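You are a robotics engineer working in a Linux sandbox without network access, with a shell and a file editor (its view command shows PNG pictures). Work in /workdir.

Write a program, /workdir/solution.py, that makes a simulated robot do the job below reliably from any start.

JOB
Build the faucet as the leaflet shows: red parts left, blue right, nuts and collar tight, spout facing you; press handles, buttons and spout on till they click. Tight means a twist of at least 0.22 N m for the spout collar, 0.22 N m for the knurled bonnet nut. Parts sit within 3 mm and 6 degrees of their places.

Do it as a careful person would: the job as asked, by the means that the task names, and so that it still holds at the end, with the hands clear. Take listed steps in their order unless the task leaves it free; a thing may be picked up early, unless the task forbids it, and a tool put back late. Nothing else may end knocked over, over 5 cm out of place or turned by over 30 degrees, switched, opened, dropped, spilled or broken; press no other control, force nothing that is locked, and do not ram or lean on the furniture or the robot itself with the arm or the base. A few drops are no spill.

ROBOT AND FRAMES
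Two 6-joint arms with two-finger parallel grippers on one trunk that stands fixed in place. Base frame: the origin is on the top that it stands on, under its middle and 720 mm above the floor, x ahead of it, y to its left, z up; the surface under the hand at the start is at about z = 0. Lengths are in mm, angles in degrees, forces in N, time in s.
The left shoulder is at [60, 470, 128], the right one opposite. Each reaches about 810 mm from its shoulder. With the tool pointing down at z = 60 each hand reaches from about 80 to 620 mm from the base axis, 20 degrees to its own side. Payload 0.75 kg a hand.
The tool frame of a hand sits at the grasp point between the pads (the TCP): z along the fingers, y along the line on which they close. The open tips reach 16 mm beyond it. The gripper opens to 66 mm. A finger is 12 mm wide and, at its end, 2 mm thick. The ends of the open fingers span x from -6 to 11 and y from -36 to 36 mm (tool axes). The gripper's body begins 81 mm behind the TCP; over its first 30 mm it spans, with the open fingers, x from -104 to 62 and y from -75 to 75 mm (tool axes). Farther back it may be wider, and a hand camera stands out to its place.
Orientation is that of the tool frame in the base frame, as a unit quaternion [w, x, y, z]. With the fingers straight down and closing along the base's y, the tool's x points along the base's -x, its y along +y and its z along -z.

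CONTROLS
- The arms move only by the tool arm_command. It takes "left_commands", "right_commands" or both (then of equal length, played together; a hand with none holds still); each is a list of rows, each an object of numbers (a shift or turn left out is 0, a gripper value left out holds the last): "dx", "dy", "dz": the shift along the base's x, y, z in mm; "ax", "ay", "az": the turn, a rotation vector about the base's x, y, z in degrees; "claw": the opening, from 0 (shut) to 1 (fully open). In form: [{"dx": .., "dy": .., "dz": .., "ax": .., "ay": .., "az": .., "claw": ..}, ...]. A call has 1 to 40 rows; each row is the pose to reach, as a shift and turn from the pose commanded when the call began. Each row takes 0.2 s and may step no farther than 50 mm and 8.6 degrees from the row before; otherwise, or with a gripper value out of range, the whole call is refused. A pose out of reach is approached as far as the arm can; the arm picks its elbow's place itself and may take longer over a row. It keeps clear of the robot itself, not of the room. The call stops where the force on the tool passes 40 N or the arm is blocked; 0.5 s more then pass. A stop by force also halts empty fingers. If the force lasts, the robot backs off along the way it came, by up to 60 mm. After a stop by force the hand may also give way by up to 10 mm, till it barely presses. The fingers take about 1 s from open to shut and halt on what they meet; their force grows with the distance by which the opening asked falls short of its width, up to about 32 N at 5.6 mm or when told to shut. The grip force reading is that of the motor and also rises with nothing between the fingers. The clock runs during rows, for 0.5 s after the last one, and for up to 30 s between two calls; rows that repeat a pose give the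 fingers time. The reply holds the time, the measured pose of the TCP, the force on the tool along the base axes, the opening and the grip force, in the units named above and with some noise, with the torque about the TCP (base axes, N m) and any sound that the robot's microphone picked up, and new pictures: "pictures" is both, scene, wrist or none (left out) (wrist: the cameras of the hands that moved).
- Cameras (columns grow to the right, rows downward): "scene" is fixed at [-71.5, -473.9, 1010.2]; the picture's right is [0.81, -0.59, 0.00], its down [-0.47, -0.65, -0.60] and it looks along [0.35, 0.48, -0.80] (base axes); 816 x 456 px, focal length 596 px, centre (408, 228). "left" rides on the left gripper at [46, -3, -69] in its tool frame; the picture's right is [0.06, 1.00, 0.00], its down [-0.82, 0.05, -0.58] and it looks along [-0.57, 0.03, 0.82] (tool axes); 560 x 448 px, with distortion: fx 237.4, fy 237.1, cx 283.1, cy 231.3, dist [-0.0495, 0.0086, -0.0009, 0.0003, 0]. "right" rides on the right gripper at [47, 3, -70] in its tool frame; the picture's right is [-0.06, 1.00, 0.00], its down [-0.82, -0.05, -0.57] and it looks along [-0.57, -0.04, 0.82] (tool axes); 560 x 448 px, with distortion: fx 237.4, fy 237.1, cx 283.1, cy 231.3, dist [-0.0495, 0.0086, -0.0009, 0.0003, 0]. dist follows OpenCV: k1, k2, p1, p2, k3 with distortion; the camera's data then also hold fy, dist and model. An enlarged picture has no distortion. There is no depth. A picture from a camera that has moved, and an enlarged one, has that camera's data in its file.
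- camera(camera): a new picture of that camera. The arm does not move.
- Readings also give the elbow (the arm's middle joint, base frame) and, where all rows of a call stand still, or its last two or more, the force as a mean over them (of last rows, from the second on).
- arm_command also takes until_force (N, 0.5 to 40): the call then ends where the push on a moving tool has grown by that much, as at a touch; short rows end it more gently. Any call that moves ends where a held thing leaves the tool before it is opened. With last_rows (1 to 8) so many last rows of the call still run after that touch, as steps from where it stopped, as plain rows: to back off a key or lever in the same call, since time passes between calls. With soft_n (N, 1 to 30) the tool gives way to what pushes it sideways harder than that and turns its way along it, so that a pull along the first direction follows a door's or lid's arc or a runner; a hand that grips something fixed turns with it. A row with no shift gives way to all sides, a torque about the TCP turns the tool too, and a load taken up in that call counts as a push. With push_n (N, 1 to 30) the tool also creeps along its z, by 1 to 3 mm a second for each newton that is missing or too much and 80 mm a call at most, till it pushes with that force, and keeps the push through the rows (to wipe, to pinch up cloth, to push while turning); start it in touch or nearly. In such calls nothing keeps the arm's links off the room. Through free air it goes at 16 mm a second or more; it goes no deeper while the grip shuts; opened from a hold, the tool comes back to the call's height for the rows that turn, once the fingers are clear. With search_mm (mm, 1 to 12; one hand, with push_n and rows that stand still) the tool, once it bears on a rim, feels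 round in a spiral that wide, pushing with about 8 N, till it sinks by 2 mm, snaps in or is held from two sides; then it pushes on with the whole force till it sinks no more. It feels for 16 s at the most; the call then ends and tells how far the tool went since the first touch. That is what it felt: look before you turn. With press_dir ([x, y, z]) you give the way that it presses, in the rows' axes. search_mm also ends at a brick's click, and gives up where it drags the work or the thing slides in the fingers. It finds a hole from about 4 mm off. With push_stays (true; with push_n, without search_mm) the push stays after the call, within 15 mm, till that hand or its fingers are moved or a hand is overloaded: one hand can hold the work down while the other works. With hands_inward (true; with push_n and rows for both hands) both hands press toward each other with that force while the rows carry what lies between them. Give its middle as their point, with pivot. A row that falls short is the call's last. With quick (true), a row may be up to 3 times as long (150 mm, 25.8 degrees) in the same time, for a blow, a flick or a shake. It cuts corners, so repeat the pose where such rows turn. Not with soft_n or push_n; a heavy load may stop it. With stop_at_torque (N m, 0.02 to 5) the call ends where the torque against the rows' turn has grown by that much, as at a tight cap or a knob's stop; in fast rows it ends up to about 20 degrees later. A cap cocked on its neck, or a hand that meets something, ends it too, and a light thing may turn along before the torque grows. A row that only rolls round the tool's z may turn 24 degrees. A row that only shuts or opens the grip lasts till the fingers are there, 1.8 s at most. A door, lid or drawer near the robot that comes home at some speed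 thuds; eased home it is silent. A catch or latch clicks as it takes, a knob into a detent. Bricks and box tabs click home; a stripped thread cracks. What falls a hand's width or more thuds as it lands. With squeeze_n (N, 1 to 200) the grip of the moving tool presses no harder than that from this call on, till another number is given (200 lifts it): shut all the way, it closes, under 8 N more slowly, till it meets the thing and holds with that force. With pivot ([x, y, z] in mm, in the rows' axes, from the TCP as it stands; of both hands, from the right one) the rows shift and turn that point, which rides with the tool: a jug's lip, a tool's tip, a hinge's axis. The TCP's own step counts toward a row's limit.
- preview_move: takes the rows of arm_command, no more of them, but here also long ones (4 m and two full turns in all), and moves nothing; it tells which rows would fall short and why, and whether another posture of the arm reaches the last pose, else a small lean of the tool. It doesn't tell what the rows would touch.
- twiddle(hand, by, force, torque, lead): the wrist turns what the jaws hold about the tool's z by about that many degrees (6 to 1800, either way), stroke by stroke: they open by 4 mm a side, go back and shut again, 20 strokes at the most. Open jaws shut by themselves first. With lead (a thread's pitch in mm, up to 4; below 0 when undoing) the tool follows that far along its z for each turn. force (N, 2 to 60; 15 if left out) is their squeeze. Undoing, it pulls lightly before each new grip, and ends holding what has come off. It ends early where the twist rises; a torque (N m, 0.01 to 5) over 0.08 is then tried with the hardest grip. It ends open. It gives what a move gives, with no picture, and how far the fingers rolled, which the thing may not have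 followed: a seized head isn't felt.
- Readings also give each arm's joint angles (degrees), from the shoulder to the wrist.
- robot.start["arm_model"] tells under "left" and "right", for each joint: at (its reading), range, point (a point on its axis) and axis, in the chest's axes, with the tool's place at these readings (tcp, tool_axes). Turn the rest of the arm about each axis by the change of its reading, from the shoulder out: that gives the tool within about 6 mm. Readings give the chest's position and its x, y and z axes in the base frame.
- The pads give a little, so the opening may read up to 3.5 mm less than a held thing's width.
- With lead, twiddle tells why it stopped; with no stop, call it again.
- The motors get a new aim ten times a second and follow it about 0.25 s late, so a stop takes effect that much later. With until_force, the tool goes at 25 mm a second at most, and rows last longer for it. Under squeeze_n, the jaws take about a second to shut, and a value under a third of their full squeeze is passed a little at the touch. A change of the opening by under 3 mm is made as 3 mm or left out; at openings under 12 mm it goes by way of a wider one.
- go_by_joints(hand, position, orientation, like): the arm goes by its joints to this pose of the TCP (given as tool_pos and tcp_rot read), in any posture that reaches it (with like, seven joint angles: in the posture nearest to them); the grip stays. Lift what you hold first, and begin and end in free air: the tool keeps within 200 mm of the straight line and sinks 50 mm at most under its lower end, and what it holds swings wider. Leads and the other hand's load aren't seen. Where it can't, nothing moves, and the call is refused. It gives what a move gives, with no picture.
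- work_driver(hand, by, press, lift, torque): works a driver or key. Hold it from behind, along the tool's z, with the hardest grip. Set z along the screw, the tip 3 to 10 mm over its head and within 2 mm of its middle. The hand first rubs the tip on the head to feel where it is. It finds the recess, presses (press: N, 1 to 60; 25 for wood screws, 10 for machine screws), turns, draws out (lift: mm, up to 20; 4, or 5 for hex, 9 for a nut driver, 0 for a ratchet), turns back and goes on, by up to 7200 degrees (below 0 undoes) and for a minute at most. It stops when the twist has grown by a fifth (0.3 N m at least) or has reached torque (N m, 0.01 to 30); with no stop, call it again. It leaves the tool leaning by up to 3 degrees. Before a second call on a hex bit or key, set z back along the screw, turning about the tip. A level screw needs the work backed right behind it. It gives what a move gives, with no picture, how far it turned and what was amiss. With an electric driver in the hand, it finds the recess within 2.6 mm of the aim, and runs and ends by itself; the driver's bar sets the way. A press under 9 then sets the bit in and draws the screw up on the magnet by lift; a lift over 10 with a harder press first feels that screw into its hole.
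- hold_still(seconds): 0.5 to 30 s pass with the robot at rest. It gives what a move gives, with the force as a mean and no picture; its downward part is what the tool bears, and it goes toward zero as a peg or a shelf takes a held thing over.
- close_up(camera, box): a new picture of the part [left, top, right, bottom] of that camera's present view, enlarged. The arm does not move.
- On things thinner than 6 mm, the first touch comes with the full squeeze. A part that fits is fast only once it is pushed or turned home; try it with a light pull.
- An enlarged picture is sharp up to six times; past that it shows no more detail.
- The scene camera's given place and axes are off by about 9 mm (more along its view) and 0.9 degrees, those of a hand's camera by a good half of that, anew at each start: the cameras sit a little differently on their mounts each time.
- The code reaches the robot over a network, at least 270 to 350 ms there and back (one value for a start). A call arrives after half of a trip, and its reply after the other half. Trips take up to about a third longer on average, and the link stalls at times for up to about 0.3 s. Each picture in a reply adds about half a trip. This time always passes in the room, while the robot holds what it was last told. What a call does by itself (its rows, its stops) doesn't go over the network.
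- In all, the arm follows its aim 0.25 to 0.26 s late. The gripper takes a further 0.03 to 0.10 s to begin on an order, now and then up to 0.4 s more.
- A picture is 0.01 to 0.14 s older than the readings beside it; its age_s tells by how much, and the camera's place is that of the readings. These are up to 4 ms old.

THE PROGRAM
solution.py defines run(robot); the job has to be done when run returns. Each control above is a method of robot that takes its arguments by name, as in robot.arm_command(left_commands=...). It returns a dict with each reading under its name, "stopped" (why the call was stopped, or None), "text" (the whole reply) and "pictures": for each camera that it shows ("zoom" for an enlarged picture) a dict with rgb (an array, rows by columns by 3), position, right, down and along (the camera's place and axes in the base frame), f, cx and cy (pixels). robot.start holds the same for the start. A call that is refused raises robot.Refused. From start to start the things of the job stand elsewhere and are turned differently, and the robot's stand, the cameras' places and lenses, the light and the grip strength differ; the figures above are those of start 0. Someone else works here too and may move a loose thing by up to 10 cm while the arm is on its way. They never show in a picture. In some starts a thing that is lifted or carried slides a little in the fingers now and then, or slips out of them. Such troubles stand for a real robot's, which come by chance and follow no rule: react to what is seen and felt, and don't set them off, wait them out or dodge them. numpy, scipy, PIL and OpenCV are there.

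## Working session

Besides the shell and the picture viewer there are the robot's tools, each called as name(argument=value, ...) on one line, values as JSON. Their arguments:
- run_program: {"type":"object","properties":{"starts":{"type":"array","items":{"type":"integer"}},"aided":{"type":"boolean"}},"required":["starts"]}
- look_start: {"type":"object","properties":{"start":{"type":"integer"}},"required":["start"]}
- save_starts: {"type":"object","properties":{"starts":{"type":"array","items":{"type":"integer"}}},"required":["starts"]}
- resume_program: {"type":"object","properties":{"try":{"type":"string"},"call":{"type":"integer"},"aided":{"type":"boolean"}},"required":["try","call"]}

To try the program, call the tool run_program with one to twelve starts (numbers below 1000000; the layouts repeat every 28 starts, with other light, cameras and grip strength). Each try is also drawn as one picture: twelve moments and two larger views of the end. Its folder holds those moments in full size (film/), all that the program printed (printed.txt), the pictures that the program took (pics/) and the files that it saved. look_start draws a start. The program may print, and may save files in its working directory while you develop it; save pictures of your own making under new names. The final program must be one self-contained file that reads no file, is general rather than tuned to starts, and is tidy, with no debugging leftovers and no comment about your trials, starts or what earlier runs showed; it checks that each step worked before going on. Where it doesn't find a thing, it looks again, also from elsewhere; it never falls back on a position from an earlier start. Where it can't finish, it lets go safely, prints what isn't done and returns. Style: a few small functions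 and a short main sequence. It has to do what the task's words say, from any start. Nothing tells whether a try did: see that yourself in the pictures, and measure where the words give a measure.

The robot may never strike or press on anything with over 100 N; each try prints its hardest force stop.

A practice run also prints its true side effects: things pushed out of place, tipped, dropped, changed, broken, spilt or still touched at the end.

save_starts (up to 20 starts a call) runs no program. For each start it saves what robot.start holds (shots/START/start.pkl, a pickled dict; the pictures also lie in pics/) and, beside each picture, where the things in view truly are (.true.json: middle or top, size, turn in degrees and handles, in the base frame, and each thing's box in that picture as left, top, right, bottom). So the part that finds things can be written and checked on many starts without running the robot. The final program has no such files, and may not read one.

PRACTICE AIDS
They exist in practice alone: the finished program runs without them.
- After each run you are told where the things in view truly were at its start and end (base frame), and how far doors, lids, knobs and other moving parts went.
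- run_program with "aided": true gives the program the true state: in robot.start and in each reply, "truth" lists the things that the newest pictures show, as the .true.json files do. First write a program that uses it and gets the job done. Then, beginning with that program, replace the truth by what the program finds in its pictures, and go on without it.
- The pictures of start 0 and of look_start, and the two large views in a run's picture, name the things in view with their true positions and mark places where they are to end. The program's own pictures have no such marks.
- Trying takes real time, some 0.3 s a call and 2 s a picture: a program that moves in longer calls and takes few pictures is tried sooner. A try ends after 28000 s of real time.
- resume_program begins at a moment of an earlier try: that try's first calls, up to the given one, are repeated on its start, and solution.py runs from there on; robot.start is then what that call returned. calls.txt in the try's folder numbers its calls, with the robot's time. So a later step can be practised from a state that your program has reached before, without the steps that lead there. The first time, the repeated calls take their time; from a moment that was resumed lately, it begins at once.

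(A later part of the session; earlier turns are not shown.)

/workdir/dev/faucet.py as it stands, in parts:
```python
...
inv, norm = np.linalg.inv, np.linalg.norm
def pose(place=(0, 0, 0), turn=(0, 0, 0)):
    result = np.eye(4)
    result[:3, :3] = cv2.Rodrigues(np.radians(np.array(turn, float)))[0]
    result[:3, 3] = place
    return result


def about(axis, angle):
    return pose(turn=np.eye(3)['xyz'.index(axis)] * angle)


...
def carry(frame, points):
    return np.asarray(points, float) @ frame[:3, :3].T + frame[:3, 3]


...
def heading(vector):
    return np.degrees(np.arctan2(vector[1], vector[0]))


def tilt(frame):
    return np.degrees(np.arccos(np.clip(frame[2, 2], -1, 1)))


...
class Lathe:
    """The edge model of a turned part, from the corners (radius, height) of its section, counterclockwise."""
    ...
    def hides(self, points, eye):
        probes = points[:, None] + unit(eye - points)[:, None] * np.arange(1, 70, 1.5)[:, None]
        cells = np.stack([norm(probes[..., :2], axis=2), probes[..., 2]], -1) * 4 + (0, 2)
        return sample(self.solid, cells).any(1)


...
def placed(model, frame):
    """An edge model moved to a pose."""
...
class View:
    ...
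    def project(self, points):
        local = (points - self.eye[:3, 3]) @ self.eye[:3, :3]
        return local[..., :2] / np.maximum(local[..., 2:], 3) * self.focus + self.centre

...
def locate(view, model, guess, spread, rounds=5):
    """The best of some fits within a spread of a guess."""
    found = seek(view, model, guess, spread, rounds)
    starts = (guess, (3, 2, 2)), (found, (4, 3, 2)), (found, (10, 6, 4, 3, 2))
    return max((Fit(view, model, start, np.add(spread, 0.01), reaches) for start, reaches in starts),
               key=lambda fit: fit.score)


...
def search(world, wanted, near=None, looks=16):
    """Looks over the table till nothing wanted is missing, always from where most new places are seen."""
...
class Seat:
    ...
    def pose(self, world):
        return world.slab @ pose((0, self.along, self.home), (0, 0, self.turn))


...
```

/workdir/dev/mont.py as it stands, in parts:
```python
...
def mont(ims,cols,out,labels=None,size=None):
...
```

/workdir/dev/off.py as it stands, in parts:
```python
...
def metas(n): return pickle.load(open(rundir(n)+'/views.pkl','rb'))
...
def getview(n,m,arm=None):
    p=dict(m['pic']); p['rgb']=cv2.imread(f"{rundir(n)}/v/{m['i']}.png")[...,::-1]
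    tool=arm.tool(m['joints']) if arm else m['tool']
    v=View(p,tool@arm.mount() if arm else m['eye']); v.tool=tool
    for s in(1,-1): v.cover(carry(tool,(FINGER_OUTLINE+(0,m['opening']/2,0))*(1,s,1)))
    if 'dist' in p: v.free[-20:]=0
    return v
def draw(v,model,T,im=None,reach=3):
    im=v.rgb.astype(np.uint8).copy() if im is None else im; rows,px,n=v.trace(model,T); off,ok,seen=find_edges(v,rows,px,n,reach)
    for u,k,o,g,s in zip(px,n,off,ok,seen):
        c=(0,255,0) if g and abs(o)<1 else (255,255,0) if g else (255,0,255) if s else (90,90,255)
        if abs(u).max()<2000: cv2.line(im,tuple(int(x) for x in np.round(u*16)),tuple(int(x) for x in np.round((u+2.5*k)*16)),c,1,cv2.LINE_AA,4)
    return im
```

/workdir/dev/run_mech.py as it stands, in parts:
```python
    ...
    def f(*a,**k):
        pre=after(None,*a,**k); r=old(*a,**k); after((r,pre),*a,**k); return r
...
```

View /workdir/runs/041_start93/film.png

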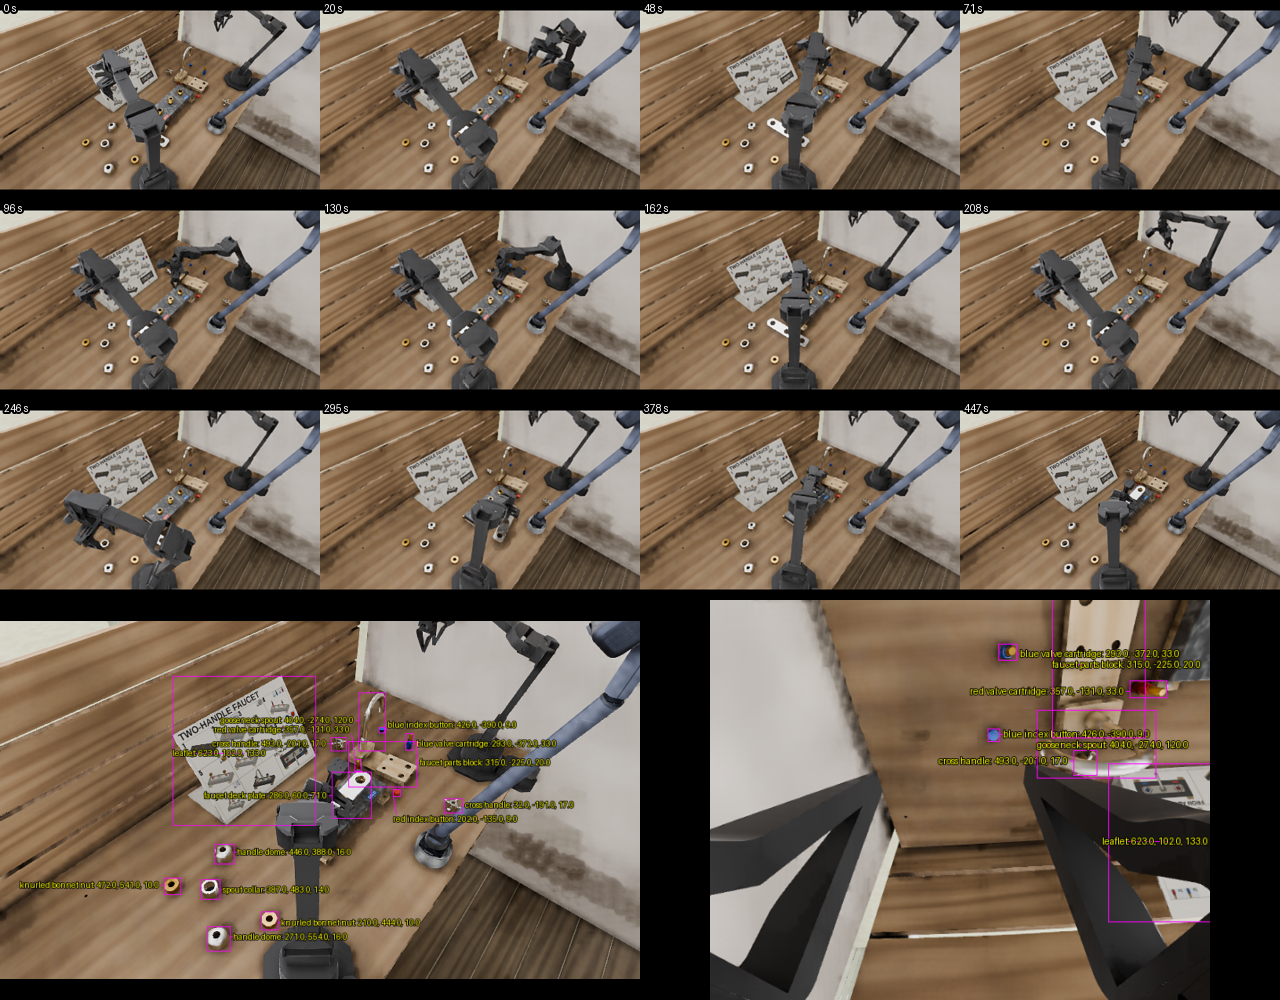

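```bash
cd /workdir; cat > dev/lowstat.py <<'E'
import glob,re,sys,collections
S=collections.defaultdict(list)
for d in sorted(sum([glob.glob(f'/workdir/runs/{r}_*') for r in sys.argv[1:]],[])):
    kind=None;cur=None
    for l in open(d+'/dbg.txt'):
        m=re.search(r'TOOK (.*) open',l)
        if m: kind=m.group(1).replace('red ','').replace('blue ','')
        if 'LOWER from' in l: cur=dict(d=d[-12:],s=0,p=0,ok=False,n=l.split()[0]); S[kind].append(cur)
        if cur and 'search_mm' in l: cur['s']+=1
        if cur and 'press 5' in l: cur['p']+=1
        if 'LOWER to' in l: cur['ok']=True; cur=None
        if 'PRINT' in l: cur=None
for k,v in S.items():
    print(k,len(v),'searches',collections.Counter(x['s'] for x in v),'failed',[(x['d'],x['n']) for x in v if not x['ok']])
    print('    ',[(x['d'],x['n'],x['s']) for x in v if x['s'] and x['ok']][:14])
E
python3 dev/lowstat.py 038 041; dev/lg 041_start93 '^\[139' 'LOWER|load|press|settle|PRINT' 30
```

```text
deck plate 21 searches Counter({0: 16, 1: 3, 2: 1, 3: 1}) failed [('/041_start93', '[124'), ('/041_start93', '[148')]
     [('/038_start56', '[106', 1), ('/038_start58', '[103', 2), ('041_start108', '[130', 1)]
collar 19 searches Counter({0: 14, 2: 3, 1: 2}) failed []
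     [('/038_start56', '[133', 2), ('/038_start71', '[148', 1), ('041_start107', '[131', 2), ('/041_start90', '[139', 1), ('/041_start92', '[148', 2)]
cartridge 38 searches Counter({0: 37, 1: 1}) failed []
     [('/038_start59', '[263', 1)]
nut 38 searches Counter({0: 29, 1: 9}) failed []
     [('/038_start56', '[406', 1), ('/038_start57', '[308', 1), ('/038_start58', '[284', 1), ('/038_start60', '[442', 1), ('/038_start71', '[432', 1), ('041_start104', '[428', 1), ('/041_start90', '[418', 1), ('/041_start92', '[294', 1), ('/041_start98', '[285', 1)]
dome 40 searches Counter({0: 33, 1: 5, 3: 2}) failed [('041_start108', '[624'), ('041_start108', '[656')]
     [('/038_start56', '[538', 1), ('041_start104', '[566', 1), ('041_start110', '[617', 1), ('/041_start96', '[653', 1), ('/041_start97', '[589', 1)]
handle 37 searches Counter({0: 33, 1: 4}) failed []
     [('/038_start58', '[610', 1), ('041_start108', '[793', 1), ('/041_start90', '[636', 1), ('/041_start97', '[663', 1)]
button 40 searches Counter({0: 37, 1: 3}) failed []
     [('/038_start57', '[666', 1), ('041_start108', '[852', 1), ('/041_start97', '[725', 1)]
spout 18 searches Counter({0: 16, 1: 1, 2: 1}) failed []
     [('/038_start57', '[753', 1), ('/038_start76', '[946', 2)]
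[139] load deck plate change [-0.4 -0.26 -2.09 -0.48 11.34 0.46] vs nominal [ 1.47 -0.15 -6.59 0.36 36.18 0.87] open 55.4 gf 30.5 F [-4.3 7.6 8.9]
[141] load deck plate change [0. 0. 0. 0. 0. 0.] vs nominal [ 1.47 -0.15 -6.59 0.36 36.18 0.87] open 55.4 gf 31.5 F [ 3.6 -12.9 -19.6]
[143] load deck plate change [0. 0. 0. 0. 0. 0.] vs nominal [ 1.47 -0.15 -6.59 0.36 36.18 0.87] open 55.4 gf 30.5 F [-0.2 -2.5 -6.9]
[145] load deck plate change [-0.42 0.25 0.3 -0.71 8.68 0.56] vs nominal [ 1.04 0.1 -6.29 -0.43 44.87 1.17] open 55.4 gf 30.7 F [ 6.5 -9.3 -1.7]
[148] settle 3 [ 0.06 0.59 -0.79 0.15 0.05 0.03]
[148] LOWER from [ 0.05 0.62 43.19 0.15 0.05 0.03] [-50. 7. 118. -60. 30. 86.]
[153] press 5 2s went [ 0. -0.1 -0.01 0.02 -0.04 0.01] open 55.4 gf 30.5 F [-0.1 0.2 6.1]
[154] press 8 {'search_mm': 4} 7s went [ 0.91 -0.56 -11.44 -0.43 0.24 -0.22] open 55.4 gf 31.4 F [ 0. -0.2 1.1] {'w': [1.0, -0.6, -11.4]}
[156] press 5 2s went [0.01 0.04 0.06 0.2 0.05 0.02] open 55.4 gf 30.7 F [-8.7 18.8 7.6]
 check_load(arm)
 File "/workdir/dev/faucet.py", line 1292, in check_load
```

```bash
cd /workdir; dev/lg 041_start107 'held thing left the tool' 'PLAN|PRINT|STOP|SCAN|TOOK' 50; grep -n IDENT runs/041_start107/dbg.txt | tail -8 | cut -c1-250
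```

```text
[484] STOP arm_command stopped in row 5 (left hand): the held thing left the tool; the commanded pose is now the measured one
[484] PRINT Trying again: the left arm was stopped: stopped in row 5 (left hand): the held thing left the tool; the commanded pose is now the measured one.
[490] SCAN left [323.97 566.64 288.64] [ 19.42 -1.55 82.43 1.11 117.52 -1.87] sees 83 wall -665 missing ['dome']
[492] SCAN left [239.3 469.97 289.29] [ -0.59 -20.52 101.5 0.9 117.72 -2.09] sees 103 wall -665 missing ['dome']
[494] SCAN right [ 278.66 -288.66 287.66] [ 39.09 -0.61 81.97 1. 119.14 -1.01] sees 103 wall -665 missing ['dome']
[498] SCAN left [197.11 353.41 291.94] [-40.77 -20.69 100.97 0.71 117.72 -2.16] sees 89 wall -665 missing []
[498] PLAN dome [323.04 678.96 32.13] left False cost 4.9 lean 135 [316. 500. 24.5] tilts 180>90 10.3s
[512] TOOK dome open 48.1 gf 32.6 F [5. 6.4 0.5] [ 53. 31. 96. -24. 90. 150.]
[526] PLAN dome [316.28 499.9 24.5 ] left False cost 11.6 lean 90 [351.31 488.69 24.5 ] tilts 90>90 62.7s
[536] TOOK dome open 47.4 gf 32.4 F [2.9 0.3 6.9] [ 6. -8. 139. 1. 47. 4.]
[549] PLAN dome [351.89 488.88 24.5 ] left False cost 5.4 lean 45 [240. 420. 0.] tilts 90>0 36.8s
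[559] TOOK dome open 47.0 gf 32.5 F [-1.1 -2.4 4.5] [ 36. -1. 146. -63. 48. 130.]
[573] PLAN dome [239.53 420.44 0. ] left True cost 2.7 lean 0 [281.5 160.15 62. ] tilts 0>0 0.9s
[583] TOOK dome open 47.0 gf 32.5 F [ 1.4 -0.5 9.4] [-17. -15. 151. 2. 43. 26.]
[607] PLAN dome [112.31 133.12 0.17] left True cost 6.1 lean 12 [282.78 -39.84 62. ] tilts 0>0 3.7s
[618] TOOK dome open 47.4 gf 32.9 F [ 0.1 -1.5 7.8] [-82. 4. 129. 2. 33. -10.]
[641] PLAN handle [ 561.66 -254.2 0.06] right False cost 8.2 lean 0 [140. 0. 0.] tilts 0>0 7.5s
[652] TOOK handle open 26.3 gf 33.1 F [-6.2 -3.1 1.9] [22. 43. 59. 1. 77. 83.]
[666] PLAN handle [139.46 0.41 0. ] left True cost 0.4 lean 0 [281.5 160.15 96. ] tilts 0>0 0.1s
[677] TOOK handle open 28.1 gf 32.6 F [-0.2 8. 2.8] [-81. 30. 83. 0. 65. -37.]
[695] PLAN handle [ 217.85 -316.77 0.1 ] right True cost 0.7 lean 0 [282.78 -39.84 96. ] tilts 0>0 0.2s
[706] TOOK handle open 28.1 gf 32.7 F [-1.6 -1.3 4.7] [ 43. -12. 143. 1. 49. 7.]
[709] STOP arm_command stopped in row 6 (right hand): the held thing left the tool; the commanded pose is now the measured one
[709] PRINT Trying again: the right arm was stopped: stopped in row 6 (right hand): the held thing left the tool; the commanded pose is now the measured one.
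[716] SCAN right [ 275.66 -289.08 289.48] [ 39.36 -1.24 82.3 1.08 119.14 -1.05] sees 98 wall -665 missing ['handle']
[719] SCAN right [ 107.12 -196.27 289.78] [ 79.34 -1.85 83. 1.38 119.25 -0.26] sees 83 wall -665 missing ['handle']
[722] SCAN left [277.79 289.12 283.64] [-40.28 -0.53 82.47 0.91 117.66 -1.87] sees 106 wall -665 missing ['handle']
[726] SCAN right [ 276.56 -290.47 289.28] [ 38.73 -14.12 93.76 1.5 100.16 68.63] sees 63 wall -665 missing ['handle']
[729] SCAN left [227.18 409.79 288.68] [ -18.5 -47.08 117.88 -0.78 86.5 -139.91] sees 95 wall -665 missing ['handle']
[732] SCAN right [ 228.17 -408.78 290.36] [ 19.53 -32.8 108.22 1. 104.48 69.33] sees 70 wall -665 missing ['handle']
[734] SCAN left [322.31 564.44 288.84] [ 17.84 -27.48 106.89 2.88 79.19 -3.95] sees 49 wall -665 missing ['handle']
[737] SCAN right [ 352.79 -225.2 289.61] [ 39.24 5.65 71.28 1.1 103.17 69.45] sees 58 wall -665 missing ['handle']
[739] SCAN right [ 416.6 -340.39 289.53] [ 19.29 4.87 72.32 1.2 102.51 69.49] sees 76 wall -665 missing ['handle']
[742] SCAN left [247.39 138.92 288.61] [-60.98 5.46 71.4 0.8 101.84 -1.98] sees 42 wall -665 missing ['handle']
[744] SCAN left [323.48 374.2 291.51] [-20.46 -27.38 106.4 0.79 79.08 137.94] sees 97 wall -665 missing ['handle']
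[749] SCAN right [127.09 -97.24 288.38] [ 78.82 -8.79 90.87 1.63 78.13 138.62] sees 56 wall -665 missing []
[749] PLAN handle [ 232.59 -341.9 13.43] right False cost 4.7 lean 45 [ 280. -460. 0.] tilts 66>0 5.7s
[752] PRINT Trying again: the handle is not where it was seen.
[755] SCAN right [ 227.82 -409.14 292.09] [ 19.15 -46.07 117.03 1.28 88.74 -140.55] sees 79 wall -665 missing ['handle']
[758] SCAN right [ 231.02 -530.73 291.04] [ -19.31 -45.37 116.87 0.4 88.6 -139.91] sees 99 wall -665 missing ['handle']
[760] SCAN left [273.89 288.44 289.18] [-40.72 -1.47 82.28 0.63 117.79 -2.11] sees 103 wall -665 missing ['handle']
[764] SCAN right [ 198.42 -353.88 287.33] [ 39.04 -32.55 108.67 1.4 103.88 -70.06] sees 50 wall -665 missing ['handle']
[767] SCAN left [240.2 469.27 286.02] [ -0.54 -20.33 102.02 0.62 117.21 -1.73] sees 105 wall -665 missing ['handle']
[770] SCAN right [ 273.09 -290.1 288.28] [ 39.52 -1.55 82.99 1.11 119.16 -0.48] sees 97 wall -665 missing ['handle']
[773] SCAN left [325.13 373.2 289.51] [-20.57 -1.57 82.18 0.81 117.29 -1.86] sees 103 wall -665 missing ['handle']
[777] SCAN right [125.4 -98.34 287.8 ] [ 79.05 -9.13 91.36 1.62 77.87 138.65] sees 49 wall -665 missing ['handle']
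[780] SCAN right [ 249.63 -140.1 291.4 ] [ 59.33 -8.7 90.3 1.29 78.1 139.73] sees 73 wall -665 missing []
[780] PLAN handle [ 232.74 -341.72 13.56] right False cost 4.8 lean 55 [ 380. -480. 0.] tilts 66>0 3.3s
[782] PRINT Trying again: the handle is not where it was seen.
[785] SCAN right [ 274.58 -289.59 288.6 ] [ 39.55 -1.5 82.77 0.88 118.93 -0.86] sees 98 wall -665 missing ['handle']
752:[971 2567s]   IDENT v 304 grey [ 241.43 -353.77] -> None llar0:0.20/6 dome0:0.20/5 ndle67:0.43/31 llar90:0.24/8 dome90:0.22/8 dome180:0.16/6 ndle180:0.33/13 5.0s
754:[974 2580s]   IDENT v 308 grey [ 242.08 -352.64] -> None llar0:0.30/15 dome0:0.23/7 ndle0:0.18/6 llar90:0.32/16 dome90:0.29/14 dome180:0.20/10 ndle67:0.41/27 ndle180:0.33/14 5.4s
756:[977 2590s]   IDENT v 310 grey [ 245.96 -348.85] -> None llar0:0.19/6 dome0:0.19/5 ndle0:0.24/10 llar90:0.22/7 dome90:0.23/9 dome180:0.18/7 ndle67:0.42/24 ndle180:0.34/15 5.6s
759:[983 2607s]   IDENT v 313 grey [ 241.84 -351.03] -> None llar0:0.27/12 dome0:0.21/6 ndle0:0.23/9 llar90:0.26/10 dome90:0.25/7 dome180:0.20/9 ndle67:0.35/20 ndle180:0.20/5 5.3s
762:[989 2623s]   IDENT v 316 grey [ 246.28 -349.17] -> None llar0:0.24/10 dome0:0.25/8 ndle0:0.20/7 llar90:0.23/8 dome90:0.19/6 dome180:0.16/6 ndle67:0.42/28 ndle180:0.25/8 7.0s
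766:[997 2644s]   IDENT v 320 grey [ 240.88 -350.6 ] -> None llar0:0.21/7 dome0:0.16/4 ndle0:0.20/7 llar90:0.19/5 dome90:0.20/5 dome180:0.15/5 ndle67:0.38/23 ndle180:0.20/5 5.7s
768:[1000 2655s]   IDENT v 322 grey [ 247.32 -356.13] -> ('handle', 67, array([ 233., -342.,   13.])) llar0:0.23/8 dome0:0.19/5 ndle0:0.33/19 llar90:0.31/14 dome90:0.25/11 dome180:0.17/5 ndle67:0.48/30 ndle180:0.26/9 6.3s
771:[1002 2678s]   IDENT v 323 grey [ 241.94 -353.44] -> None llar0:0.19/6 dome0:0.18/4 ndle67:0.35/16 llar90:0.34/8 dome90:0.35/10 dome180:0.21/8 ndle180:0.21/6 5.4s
```

```bash
cd /workdir; cat dev/fits.py dev/sheet.py dev/mont.py; grep -n "IDENT" runs/041_start107/dbg.txt | grep ndle67 | grep -E "\[ ?2[34][0-9]\.[0-9]+ +-3[345]" | cut -c1-200 | head -30
```

```text
"""fits.py RUN i,j,k : draw the logged fits (guess in blue, best fit coloured)"""
from off import *
n=sys.argv[1]; M=metas(n); sel=[int(a) for a in sys.argv[2].split(',')]
K={k.name:k for k in vars(F).values() if isinstance(k,Kind)}
ims=[];lab=[]
for i in sel:
    v=getview(n,M[i]); fs=M[i].get('fits',[])
    if fs:
        f=max(fs,key=lambda f:f[3]*f[4]); im=draw(v,K[f[0]].edges,f[2]); lab.append(f'{i} {f[0]} {f[3]:.2f}/{f[4]}')
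    else: im=v.rgb.astype(np.uint8); lab.append(str(i))
    ims.append(im)
c=4 if len(ims)>6 else 3 if len(ims)>4 else 2
mont(ims,c,'/workdir/out/s.jpg',lab,(400,320) if c==4 else (520,416))
"""sheet.py RUN [first last] : montage of the views of a run"""
from off import *
n=sys.argv[1]; M=metas(n)
sel=[int(a) for a in sys.argv[2].split(',')] if len(sys.argv)>2 and ',' in sys.argv[2] else range(int(sys.argv[2]),min(int(sys.argv[3]),len(M))) if len(sys.argv)>3 else range(len(M))
ims=[cv2.imread(f"{rundir(n)}/v/{i}.png")[...,::-1] for i in sel]
c=4 if len(ims)>6 else 3 if len(ims)>4 else 2
mont(ims,c,'/workdir/out/s.jpg',[f"{i} {M[i]['tag']}" for i in sel],(400,320) if c==4 else (520,416))
import sys,cv2,numpy as np
def mont(ims,cols,out,labels=None,size=None):
    size=size or ims[0].shape[1::-1]
    r=[]
    for i,im in enumerate(ims):
        k=min(size[0]/im.shape[1],size[1]/im.shape[0])
        t=cv2.resize(im,None,fx=k,fy=k,interpolation=cv2.INTER_AREA if k<1 else cv2.INTER_LINEAR)[:size[1],:size[0]]
        c=np.zeros((size[1],size[0],3),np.uint8); c[:t.shape[0],:t.shape[1]]=t if t.ndim==3 else t[...,None]
        if labels: cv2.putText(c,str(labels[i]),(4,16),0,.5,(0,255,0),1,cv2.LINE_AA)
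        r.append(c)
    while len(r)%cols: r.append(np.zeros_like(r[0]))
    cv2.imwrite(out,np.vstack([np.hstack(r[i:i+cols]) for i in range(0,len(r),cols)])[...,::-1],[1,92])
602:[716 1656s]   IDENT v 156 grey [ 242.97 -352.55] -> None llar0:0.28/13 dome0:0.20/5 ndle0:0.19/7 llar90:0.30/13 dome90:0.31/16 dome180:0.20/9 ndle67:0.37/22 ndle180:0.32/14 12.7s
604:[719 1667s]   IDENT v 158 grey [ 245.63 -349.65] -> None llar0:0.19/6 dome0:0.18/5 ndle0:0.31/16 llar90:0.43/27 dome90:0.21/8 dome180:0.16/6 ndle67:0.43/24 ndle180:0.28/10 11.0s
607:[726 1688s]   IDENT v 161 grey [ 242.18 -351.09] -> None llar0:0.27/12 dome0:0.15/3 ndle0:0.20/8 llar90:0.25/9 dome90:0.26/8 dome180:0.20/10 ndle67:0.33/18 ndle180:0.17/4 7.3s
610:[732 1707s]   IDENT v 164 grey [ 243.43 -352.34] -> None llar0:0.23/9 dome0:0.21/6 ndle0:0.17/5 llar90:0.20/6 dome90:0.21/7 dome180:0.18/8 ndle67:0.35/20 ndle180:0.20/5 7.1s
613:[737 1723s]   IDENT v 167 grey [ 240.65 -351.39] -> None llar0:0.20/7 dome0:0.14/3 ndle0:0.19/6 llar90:0.22/7 dome90:0.29/10 dome180:0.16/6 ndle67:0.43/28 ndle180:0.13/2 12.0s
618:[749 1761s]   IDENT v 172 grey [ 246.36 -354.52] -> ('handle', 67, array([ 234., -345.,    9.])) llar0:0.19/6 dome0:0.24/8 ndle0:0.29/14 llar90:0.41/24 dome90:0.33/19 dome180:0.19/7 ndle67:0.47/28
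621:[752 1782s]   IDENT v 173 grey [ 242.58 -353.76] -> None llar0:0.20/6 dome0:0.17/4 ndle67:0.43/33 llar90:0.33/16 dome90:0.31/17 dome180:0.16/5 ndle180:0.25/8 7.4s
623:[755 1795s]   IDENT v 177 grey [ 241.1  -350.16] -> None llar0:0.25/11 dome0:0.26/9 ndle0:0.20/7 llar90:0.25/9 dome90:0.33/13 dome180:0.22/11 ndle67:0.39/25 ndle180:0.27/9 5.7s
625:[758 1805s]   IDENT v 179 grey [ 247.15 -357.94] -> None llar0:0.26/11 dome0:0.27/11 ndle0:0.21/8 llar90:0.30/13 dome90:0.32/12 dome180:0.22/11 ndle67:0.44/32 ndle180:0.24/8 7.0s
628:[764 1822s]   IDENT v 182 grey [ 247.93 -349.2 ] -> None llar0:0.32/17 dome0:0.13/2 ndle0:0.19/6 llar90:0.26/10 dome90:0.27/9 dome180:0.17/7 ndle67:0.40/26 ndle180:0.26/9 6.6s
631:[770 1841s]   IDENT v 185 grey [ 241.94 -352.22] -> None llar0:0.35/20 dome0:0.26/9 ndle0:0.24/10 llar90:0.30/13 dome90:0.32/17 dome180:0.22/12 ndle67:0.38/23 ndle180:0.34/15 5.5s
634:[777 1860s]   IDENT v 188 grey [ 248.25 -353.07] -> None llar0:0.22/8 dome0:0.21/6 ndle0:0.23/9 llar90:0.32/15 dome90:0.27/12 dome180:0.20/8 ndle67:0.42/24 ndle180:0.29/11 5.6s
636:[780 1870s]   IDENT v 190 grey [ 248.22 -356.21] -> ('handle', 67, array([ 233., -347.,    6.])) llar0:0.22/8 dome0:0.27/10 ndle0:0.20/7 llar90:0.26/10 dome90:0.23/9 dome180:0.15/5 ndle67:0.45/25 
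639:[782 1884s]   IDENT v 191 grey [ 242.74 -353.63] -> None llar0:0.24/8 dome0:0.19/4 ndle67:0.40/25 llar90:0.26/5 dome90:0.24/5 dome180:0.20/8 ndle180:0.22/6 5.0s
641:[785 1897s]   IDENT v 195 grey [ 242.93 -352.02] -> None llar0:0.34/20 dome0:0.23/7 ndle0:0.19/7 llar90:0.28/12 dome90:0.28/13 dome180:0.20/10 ndle67:0.37/22 ndle180:0.34/16 5.7s
643:[788 1907s]   IDENT v 197 grey [ 241.25 -352.48] -> ('collar', 90, array([ 237., -367.,   17.])) llar0:0.19/6 dome0:0.22/7 ndle0:0.25/11 llar90:0.44/29 dome90:0.19/6 dome180:0.17/6 ndle67:0.38/20 
647:[796 1928s]   IDENT v 201 grey [ 241.69 -351.4 ] -> None llar0:0.27/12 dome0:0.20/6 ndle0:0.21/8 llar90:0.20/6 dome90:0.20/6 dome180:0.19/8 ndle67:0.34/18 ndle180:0.18/4 5.6s
650:[801 1945s]   IDENT v 204 grey [ 247.63 -357.47] -> None llar0:0.27/12 dome0:0.19/5 ndle0:0.24/10 llar90:0.27/11 dome90:0.33/19 dome180:0.18/7 ndle67:0.43/33 ndle180:0.29/11 5.4s
659:[823 2014s]   IDENT v 213 grey [ 248.62 -353.34] -> ('handle', 67, array([ 237., -342.,    4.])) llar0:0.16/4 dome0:0.19/5 ndle0:0.18/6 llar90:0.26/10 dome90:0.24/8 dome180:0.16/5 ndle67:0.49/25 n
662:[826 2033s]   IDENT v 214 grey [ 241.68 -352.9 ] -> None llar0:0.21/7 dome0:0.20/6 ndle67:0.44/32 llar90:0.29/12 dome90:0.31/8 dome180:0.19/8 ndle180:0.33/13 6.1s
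664:[829 2047s]   IDENT v 218 grey [ 241.79 -352.73] -> None llar0:0.32/17 dome0:0.21/6 ndle0:0.20/7 llar90:0.27/11 dome90:0.28/13 dome180:0.24/13 ndle67:0.42/28 ndle180:0.31/13 5.2s
666:[832 2056s]   IDENT v 220 grey [ 242.34 -355.79] -> ('handle', 67, array([ 236., -345.,    4.])) llar0:0.20/7 dome0:0.19/5 ndle0:0.24/10 llar90:0.23/8 dome90:0.20/7 dome180:0.15/5 ndle67:0.44/26 n
669:[834 2070s]   IDENT v 221 grey [ 242.05 -354.01] -> None llar0:0.19/5 dome0:0.18/4 ndle67:0.42/30 llar90:0.29/12 dome90:0.27/12 dome180:0.16/5 ndle180:0.30/11 5.3s
671:[837 2083s]   IDENT v 225 grey [ 241.72 -350.4 ] -> None llar0:0.26/11 dome0:0.25/8 ndle0:0.21/8 llar90:0.28/11 dome90:0.34/14 dome180:0.17/7 ndle67:0.40/27 ndle180:0.32/13 5.5s
673:[840 2093s]   IDENT v 227 grey [ 237.87 -357.83] -> ('handle', 67, array([ 231., -346.,   21.])) llar0:0.28/13 dome0:0.25/9 ndle0:0.20/7 llar90:0.28/12 dome90:0.27/12 dome180:0.20/9 ndle67:0.45/35
676:[843 2110s]   IDENT v 228 grey [ 241.64 -353.89] -> None llar0:0.29/11 dome0:0.24/7 ndle67:0.32/16 llar90:0.26/5 dome90:0.17/2 dome180:0.18/7 ndle180:0.16/3 4.4s
678:[846 2122s]   IDENT v 232 grey [ 242.93 -352.44] -> None llar0:0.31/16 dome0:0.22/7 ndle0:0.21/8 llar90:0.30/14 dome90:0.33/13 dome180:0.20/10 ndle67:0.39/24 ndle180:0.39/21 5.1s
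680:[849 2132s]   IDENT v 234 grey [ 244.51 -349.26] -> None llar0:0.18/6 dome0:0.19/5 ndle0:0.25/11 llar90:0.44/28 dome90:0.20/7 dome180:0.19/8 ndle67:0.41/23 ndle180:0.25/8 5.2s
683:[855 2148s]   IDENT v 237 grey [ 242.28 -357.34] -> None llar0:0.27/12 dome0:0.22/6 ndle0:0.20/7 llar90:0.22/7 dome90:0.24/10 dome180:0.17/7 ndle67:0.37/21 ndle180:0.25/8 5.4s
686:[861 2164s]   IDENT v 240 grey [ 243.48 -352.61] -> ('collar', 0, array([ 245., -353.,  -12.])) llar0:0.36/22 dome0:0.21/6 ndle0:0.34/20 llar90:0.30/12 dome90:0.23/9 dome180:0.18/8 ndle67:0.40/26 
```

```bash
cd /workdir; dev/py dev/fits.py 41:107 156,158,161,164,167,172,173,177,179,191,214,221
```

```text
(no output)
```

View /workdir/out/s.jpg

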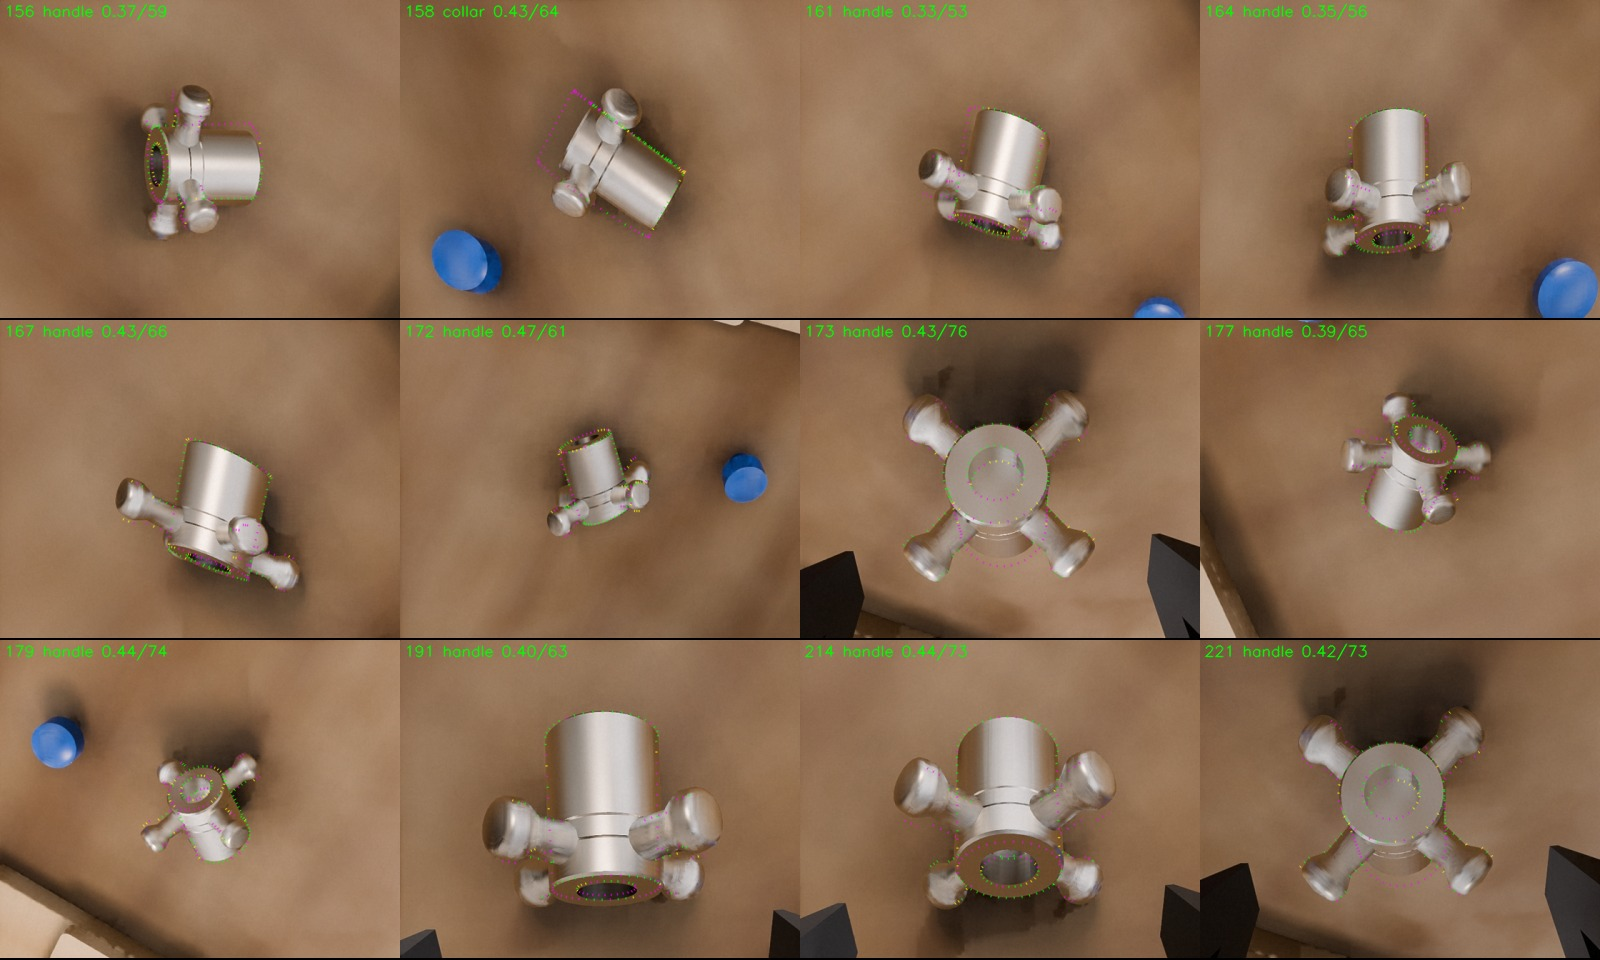

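```bash
cd /workdir; cat > /tmp/h1.py <<'E'
from off import *
n='41:107'; M=metas(n)
ims=[]
for i in (191,214,173,156):
    v=getview(n,M[i]); f=max([f for f in M[i]['fits'] if f[0]=='handle'],key=lambda f:f[3]*f[4])
    print(i,f[2][:3,3],tilt(f[2]),v.focus, norm(v.eye[:3,3]-f[2][:3,3]))
    c=v.project(carry(f[2],[(0,0,20)]))[0]; s=v.focus[0]/norm(v.eye[:3,3]-f[2][:3,3])*36
    A=np.array([[400/s,0,400-c[0]*400/s],[0,400/s,400-c[1]*400/s]])
    ims.append(cv2.warpAffine(v.rgb.astype(np.uint8),A,(800,800),flags=cv2.INTER_CUBIC))
mont(ims,2,'/workdir/out/s.jpg',None,(800,800))
E
dev/py /tmp/h1.py
```

```text
191 [ 233.25 -342.13    8.2 ] 65.7144655175325 [889.4 889.4] 158.40909319734553
214 [ 233.78 -342.18   10.77] 66.13633365396156 [840.4 840.4] 164.01689347901032
173 [ 233.62 -341.85   14.63] 65.24843701751493 [785. 785.] 166.83359899021553
156 [ 230.89 -344.18    5.89] 66.67570442953446 [1350.8 1350.8] 377.8281935156779
```

View /workdir/out/s.jpg

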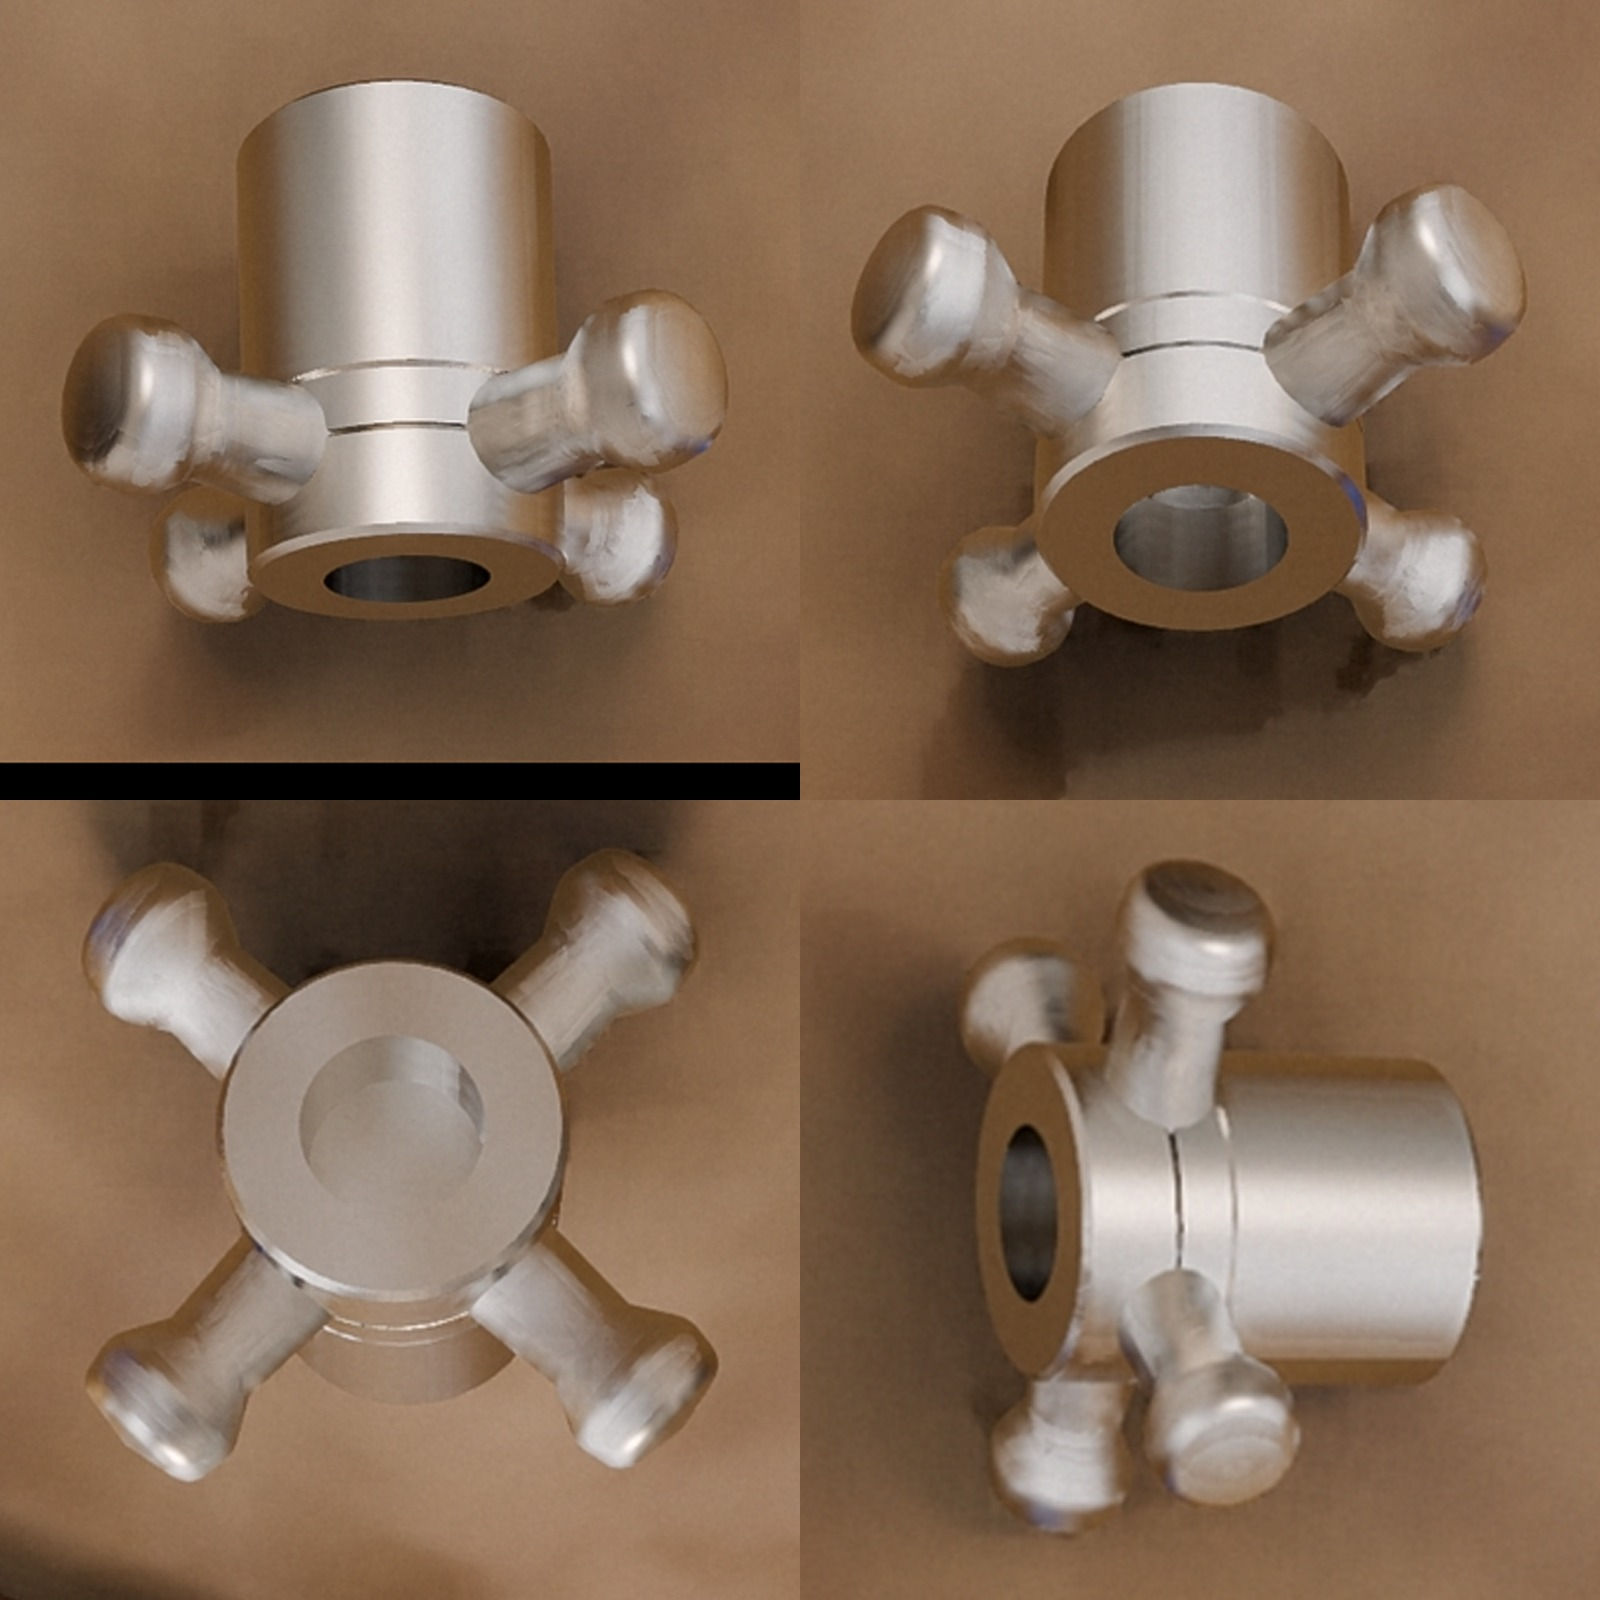

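```bash
cd /workdir; cat > /tmp/h2.py <<'E'
from off import *
class Joined:
    def __init__(s,*parts): s.parts=parts
    def __call__(s,eye):
        out=[]
        for lathe,frame in s.parts:
            rows=placed(lathe,frame)(eye)
            for other,of in s.parts:
                if of is not frame and len(rows): rows=rows[~other.hides(carry(inv(of),rows[:,:3]),carry(inv(of),eye))]
            out.append(rows)
        return np.vstack(out)
names='R top bore depth z rs x1 x2 x3 rk x4 re'.split()
p0=np.array([12.5,34,6.5,27,26,4.2,21,23.5,26.5,5.9,28.8,4.6])
def make(p):
    R,top,bore,depth,z,rs,x1,x2,x3,rk,x4,re=p
    hub=Lathe((6.1,0),(R,0),(R,top-.4),(bore,top),(bore,depth),(0,depth),(0,22),(6.1,22))
    sp=Lathe((0,10),(rs,10),(rs,x1),(rk,x2),(rk,x3),(re,x4),(0,x4+.3))
    return Joined((hub,pose()),*[(sp,about('z',a)@pose((0,0,z),(0,90,0))) for a in (0,90,180,270)])
if __name__=='__main__':
    n='41:107'; M=metas(n); ims=[]
    model=make(p0)
    for i in (191,214,173,156):
        v=getview(n,M[i]); f=max([f for f in M[i]['fits'] if f[0]=='handle'],key=lambda f:f[3]*f[4])
        T=f[2]; mid=carry(T,(0,0,17)); b=heading(T[:3,2]); T=about('z',b)@about('y',61)@about('z',45); T[:3,3]=mid-T[:3,2]*17
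        t0=time.time(); fit=locate(v,model,T,(3,3,3,3,3,3)); print(i,fit.share,fit.count,tilt(fit.pose),fit.pose[:3,3],time.time()-t0)
        im=draw(v,model,fit.pose)
        c=v.project(carry(f[2],[(0,0,20)]))[0]; s=v.focus[0]/norm(v.eye[:3,3]-f[2][:3,3])*36
        A=np.array([[400/s,0,400-c[0]*400/s],[0,400/s,400-c[1]*400/s]])
        ims.append(cv2.warpAffine(im,A,(800,800),flags=cv2.INTER_CUBIC))
    mont(ims,2,'/workdir/out/s.jpg',None,(700,700))
E
cp /tmp/h2.py dev/h2.py; dev/py dev/h2.py
```

```text
191 0.5057471264367817 132 61.449727092222865 [ 233.83 -342.65   10.96] 0.5395612716674805
214 0.5128205128205128 140 61.59003284953909 [ 234.27 -342.66   11.09] 0.5217952728271484
173 0.556 139 61.601858687008544 [ 232.88 -341.23   10.83] 0.4994046688079834
156 0.4963235294117647 135 61.52635817984731 [ 233.54 -343.93    6.4 ] 0.5062856674194336
```

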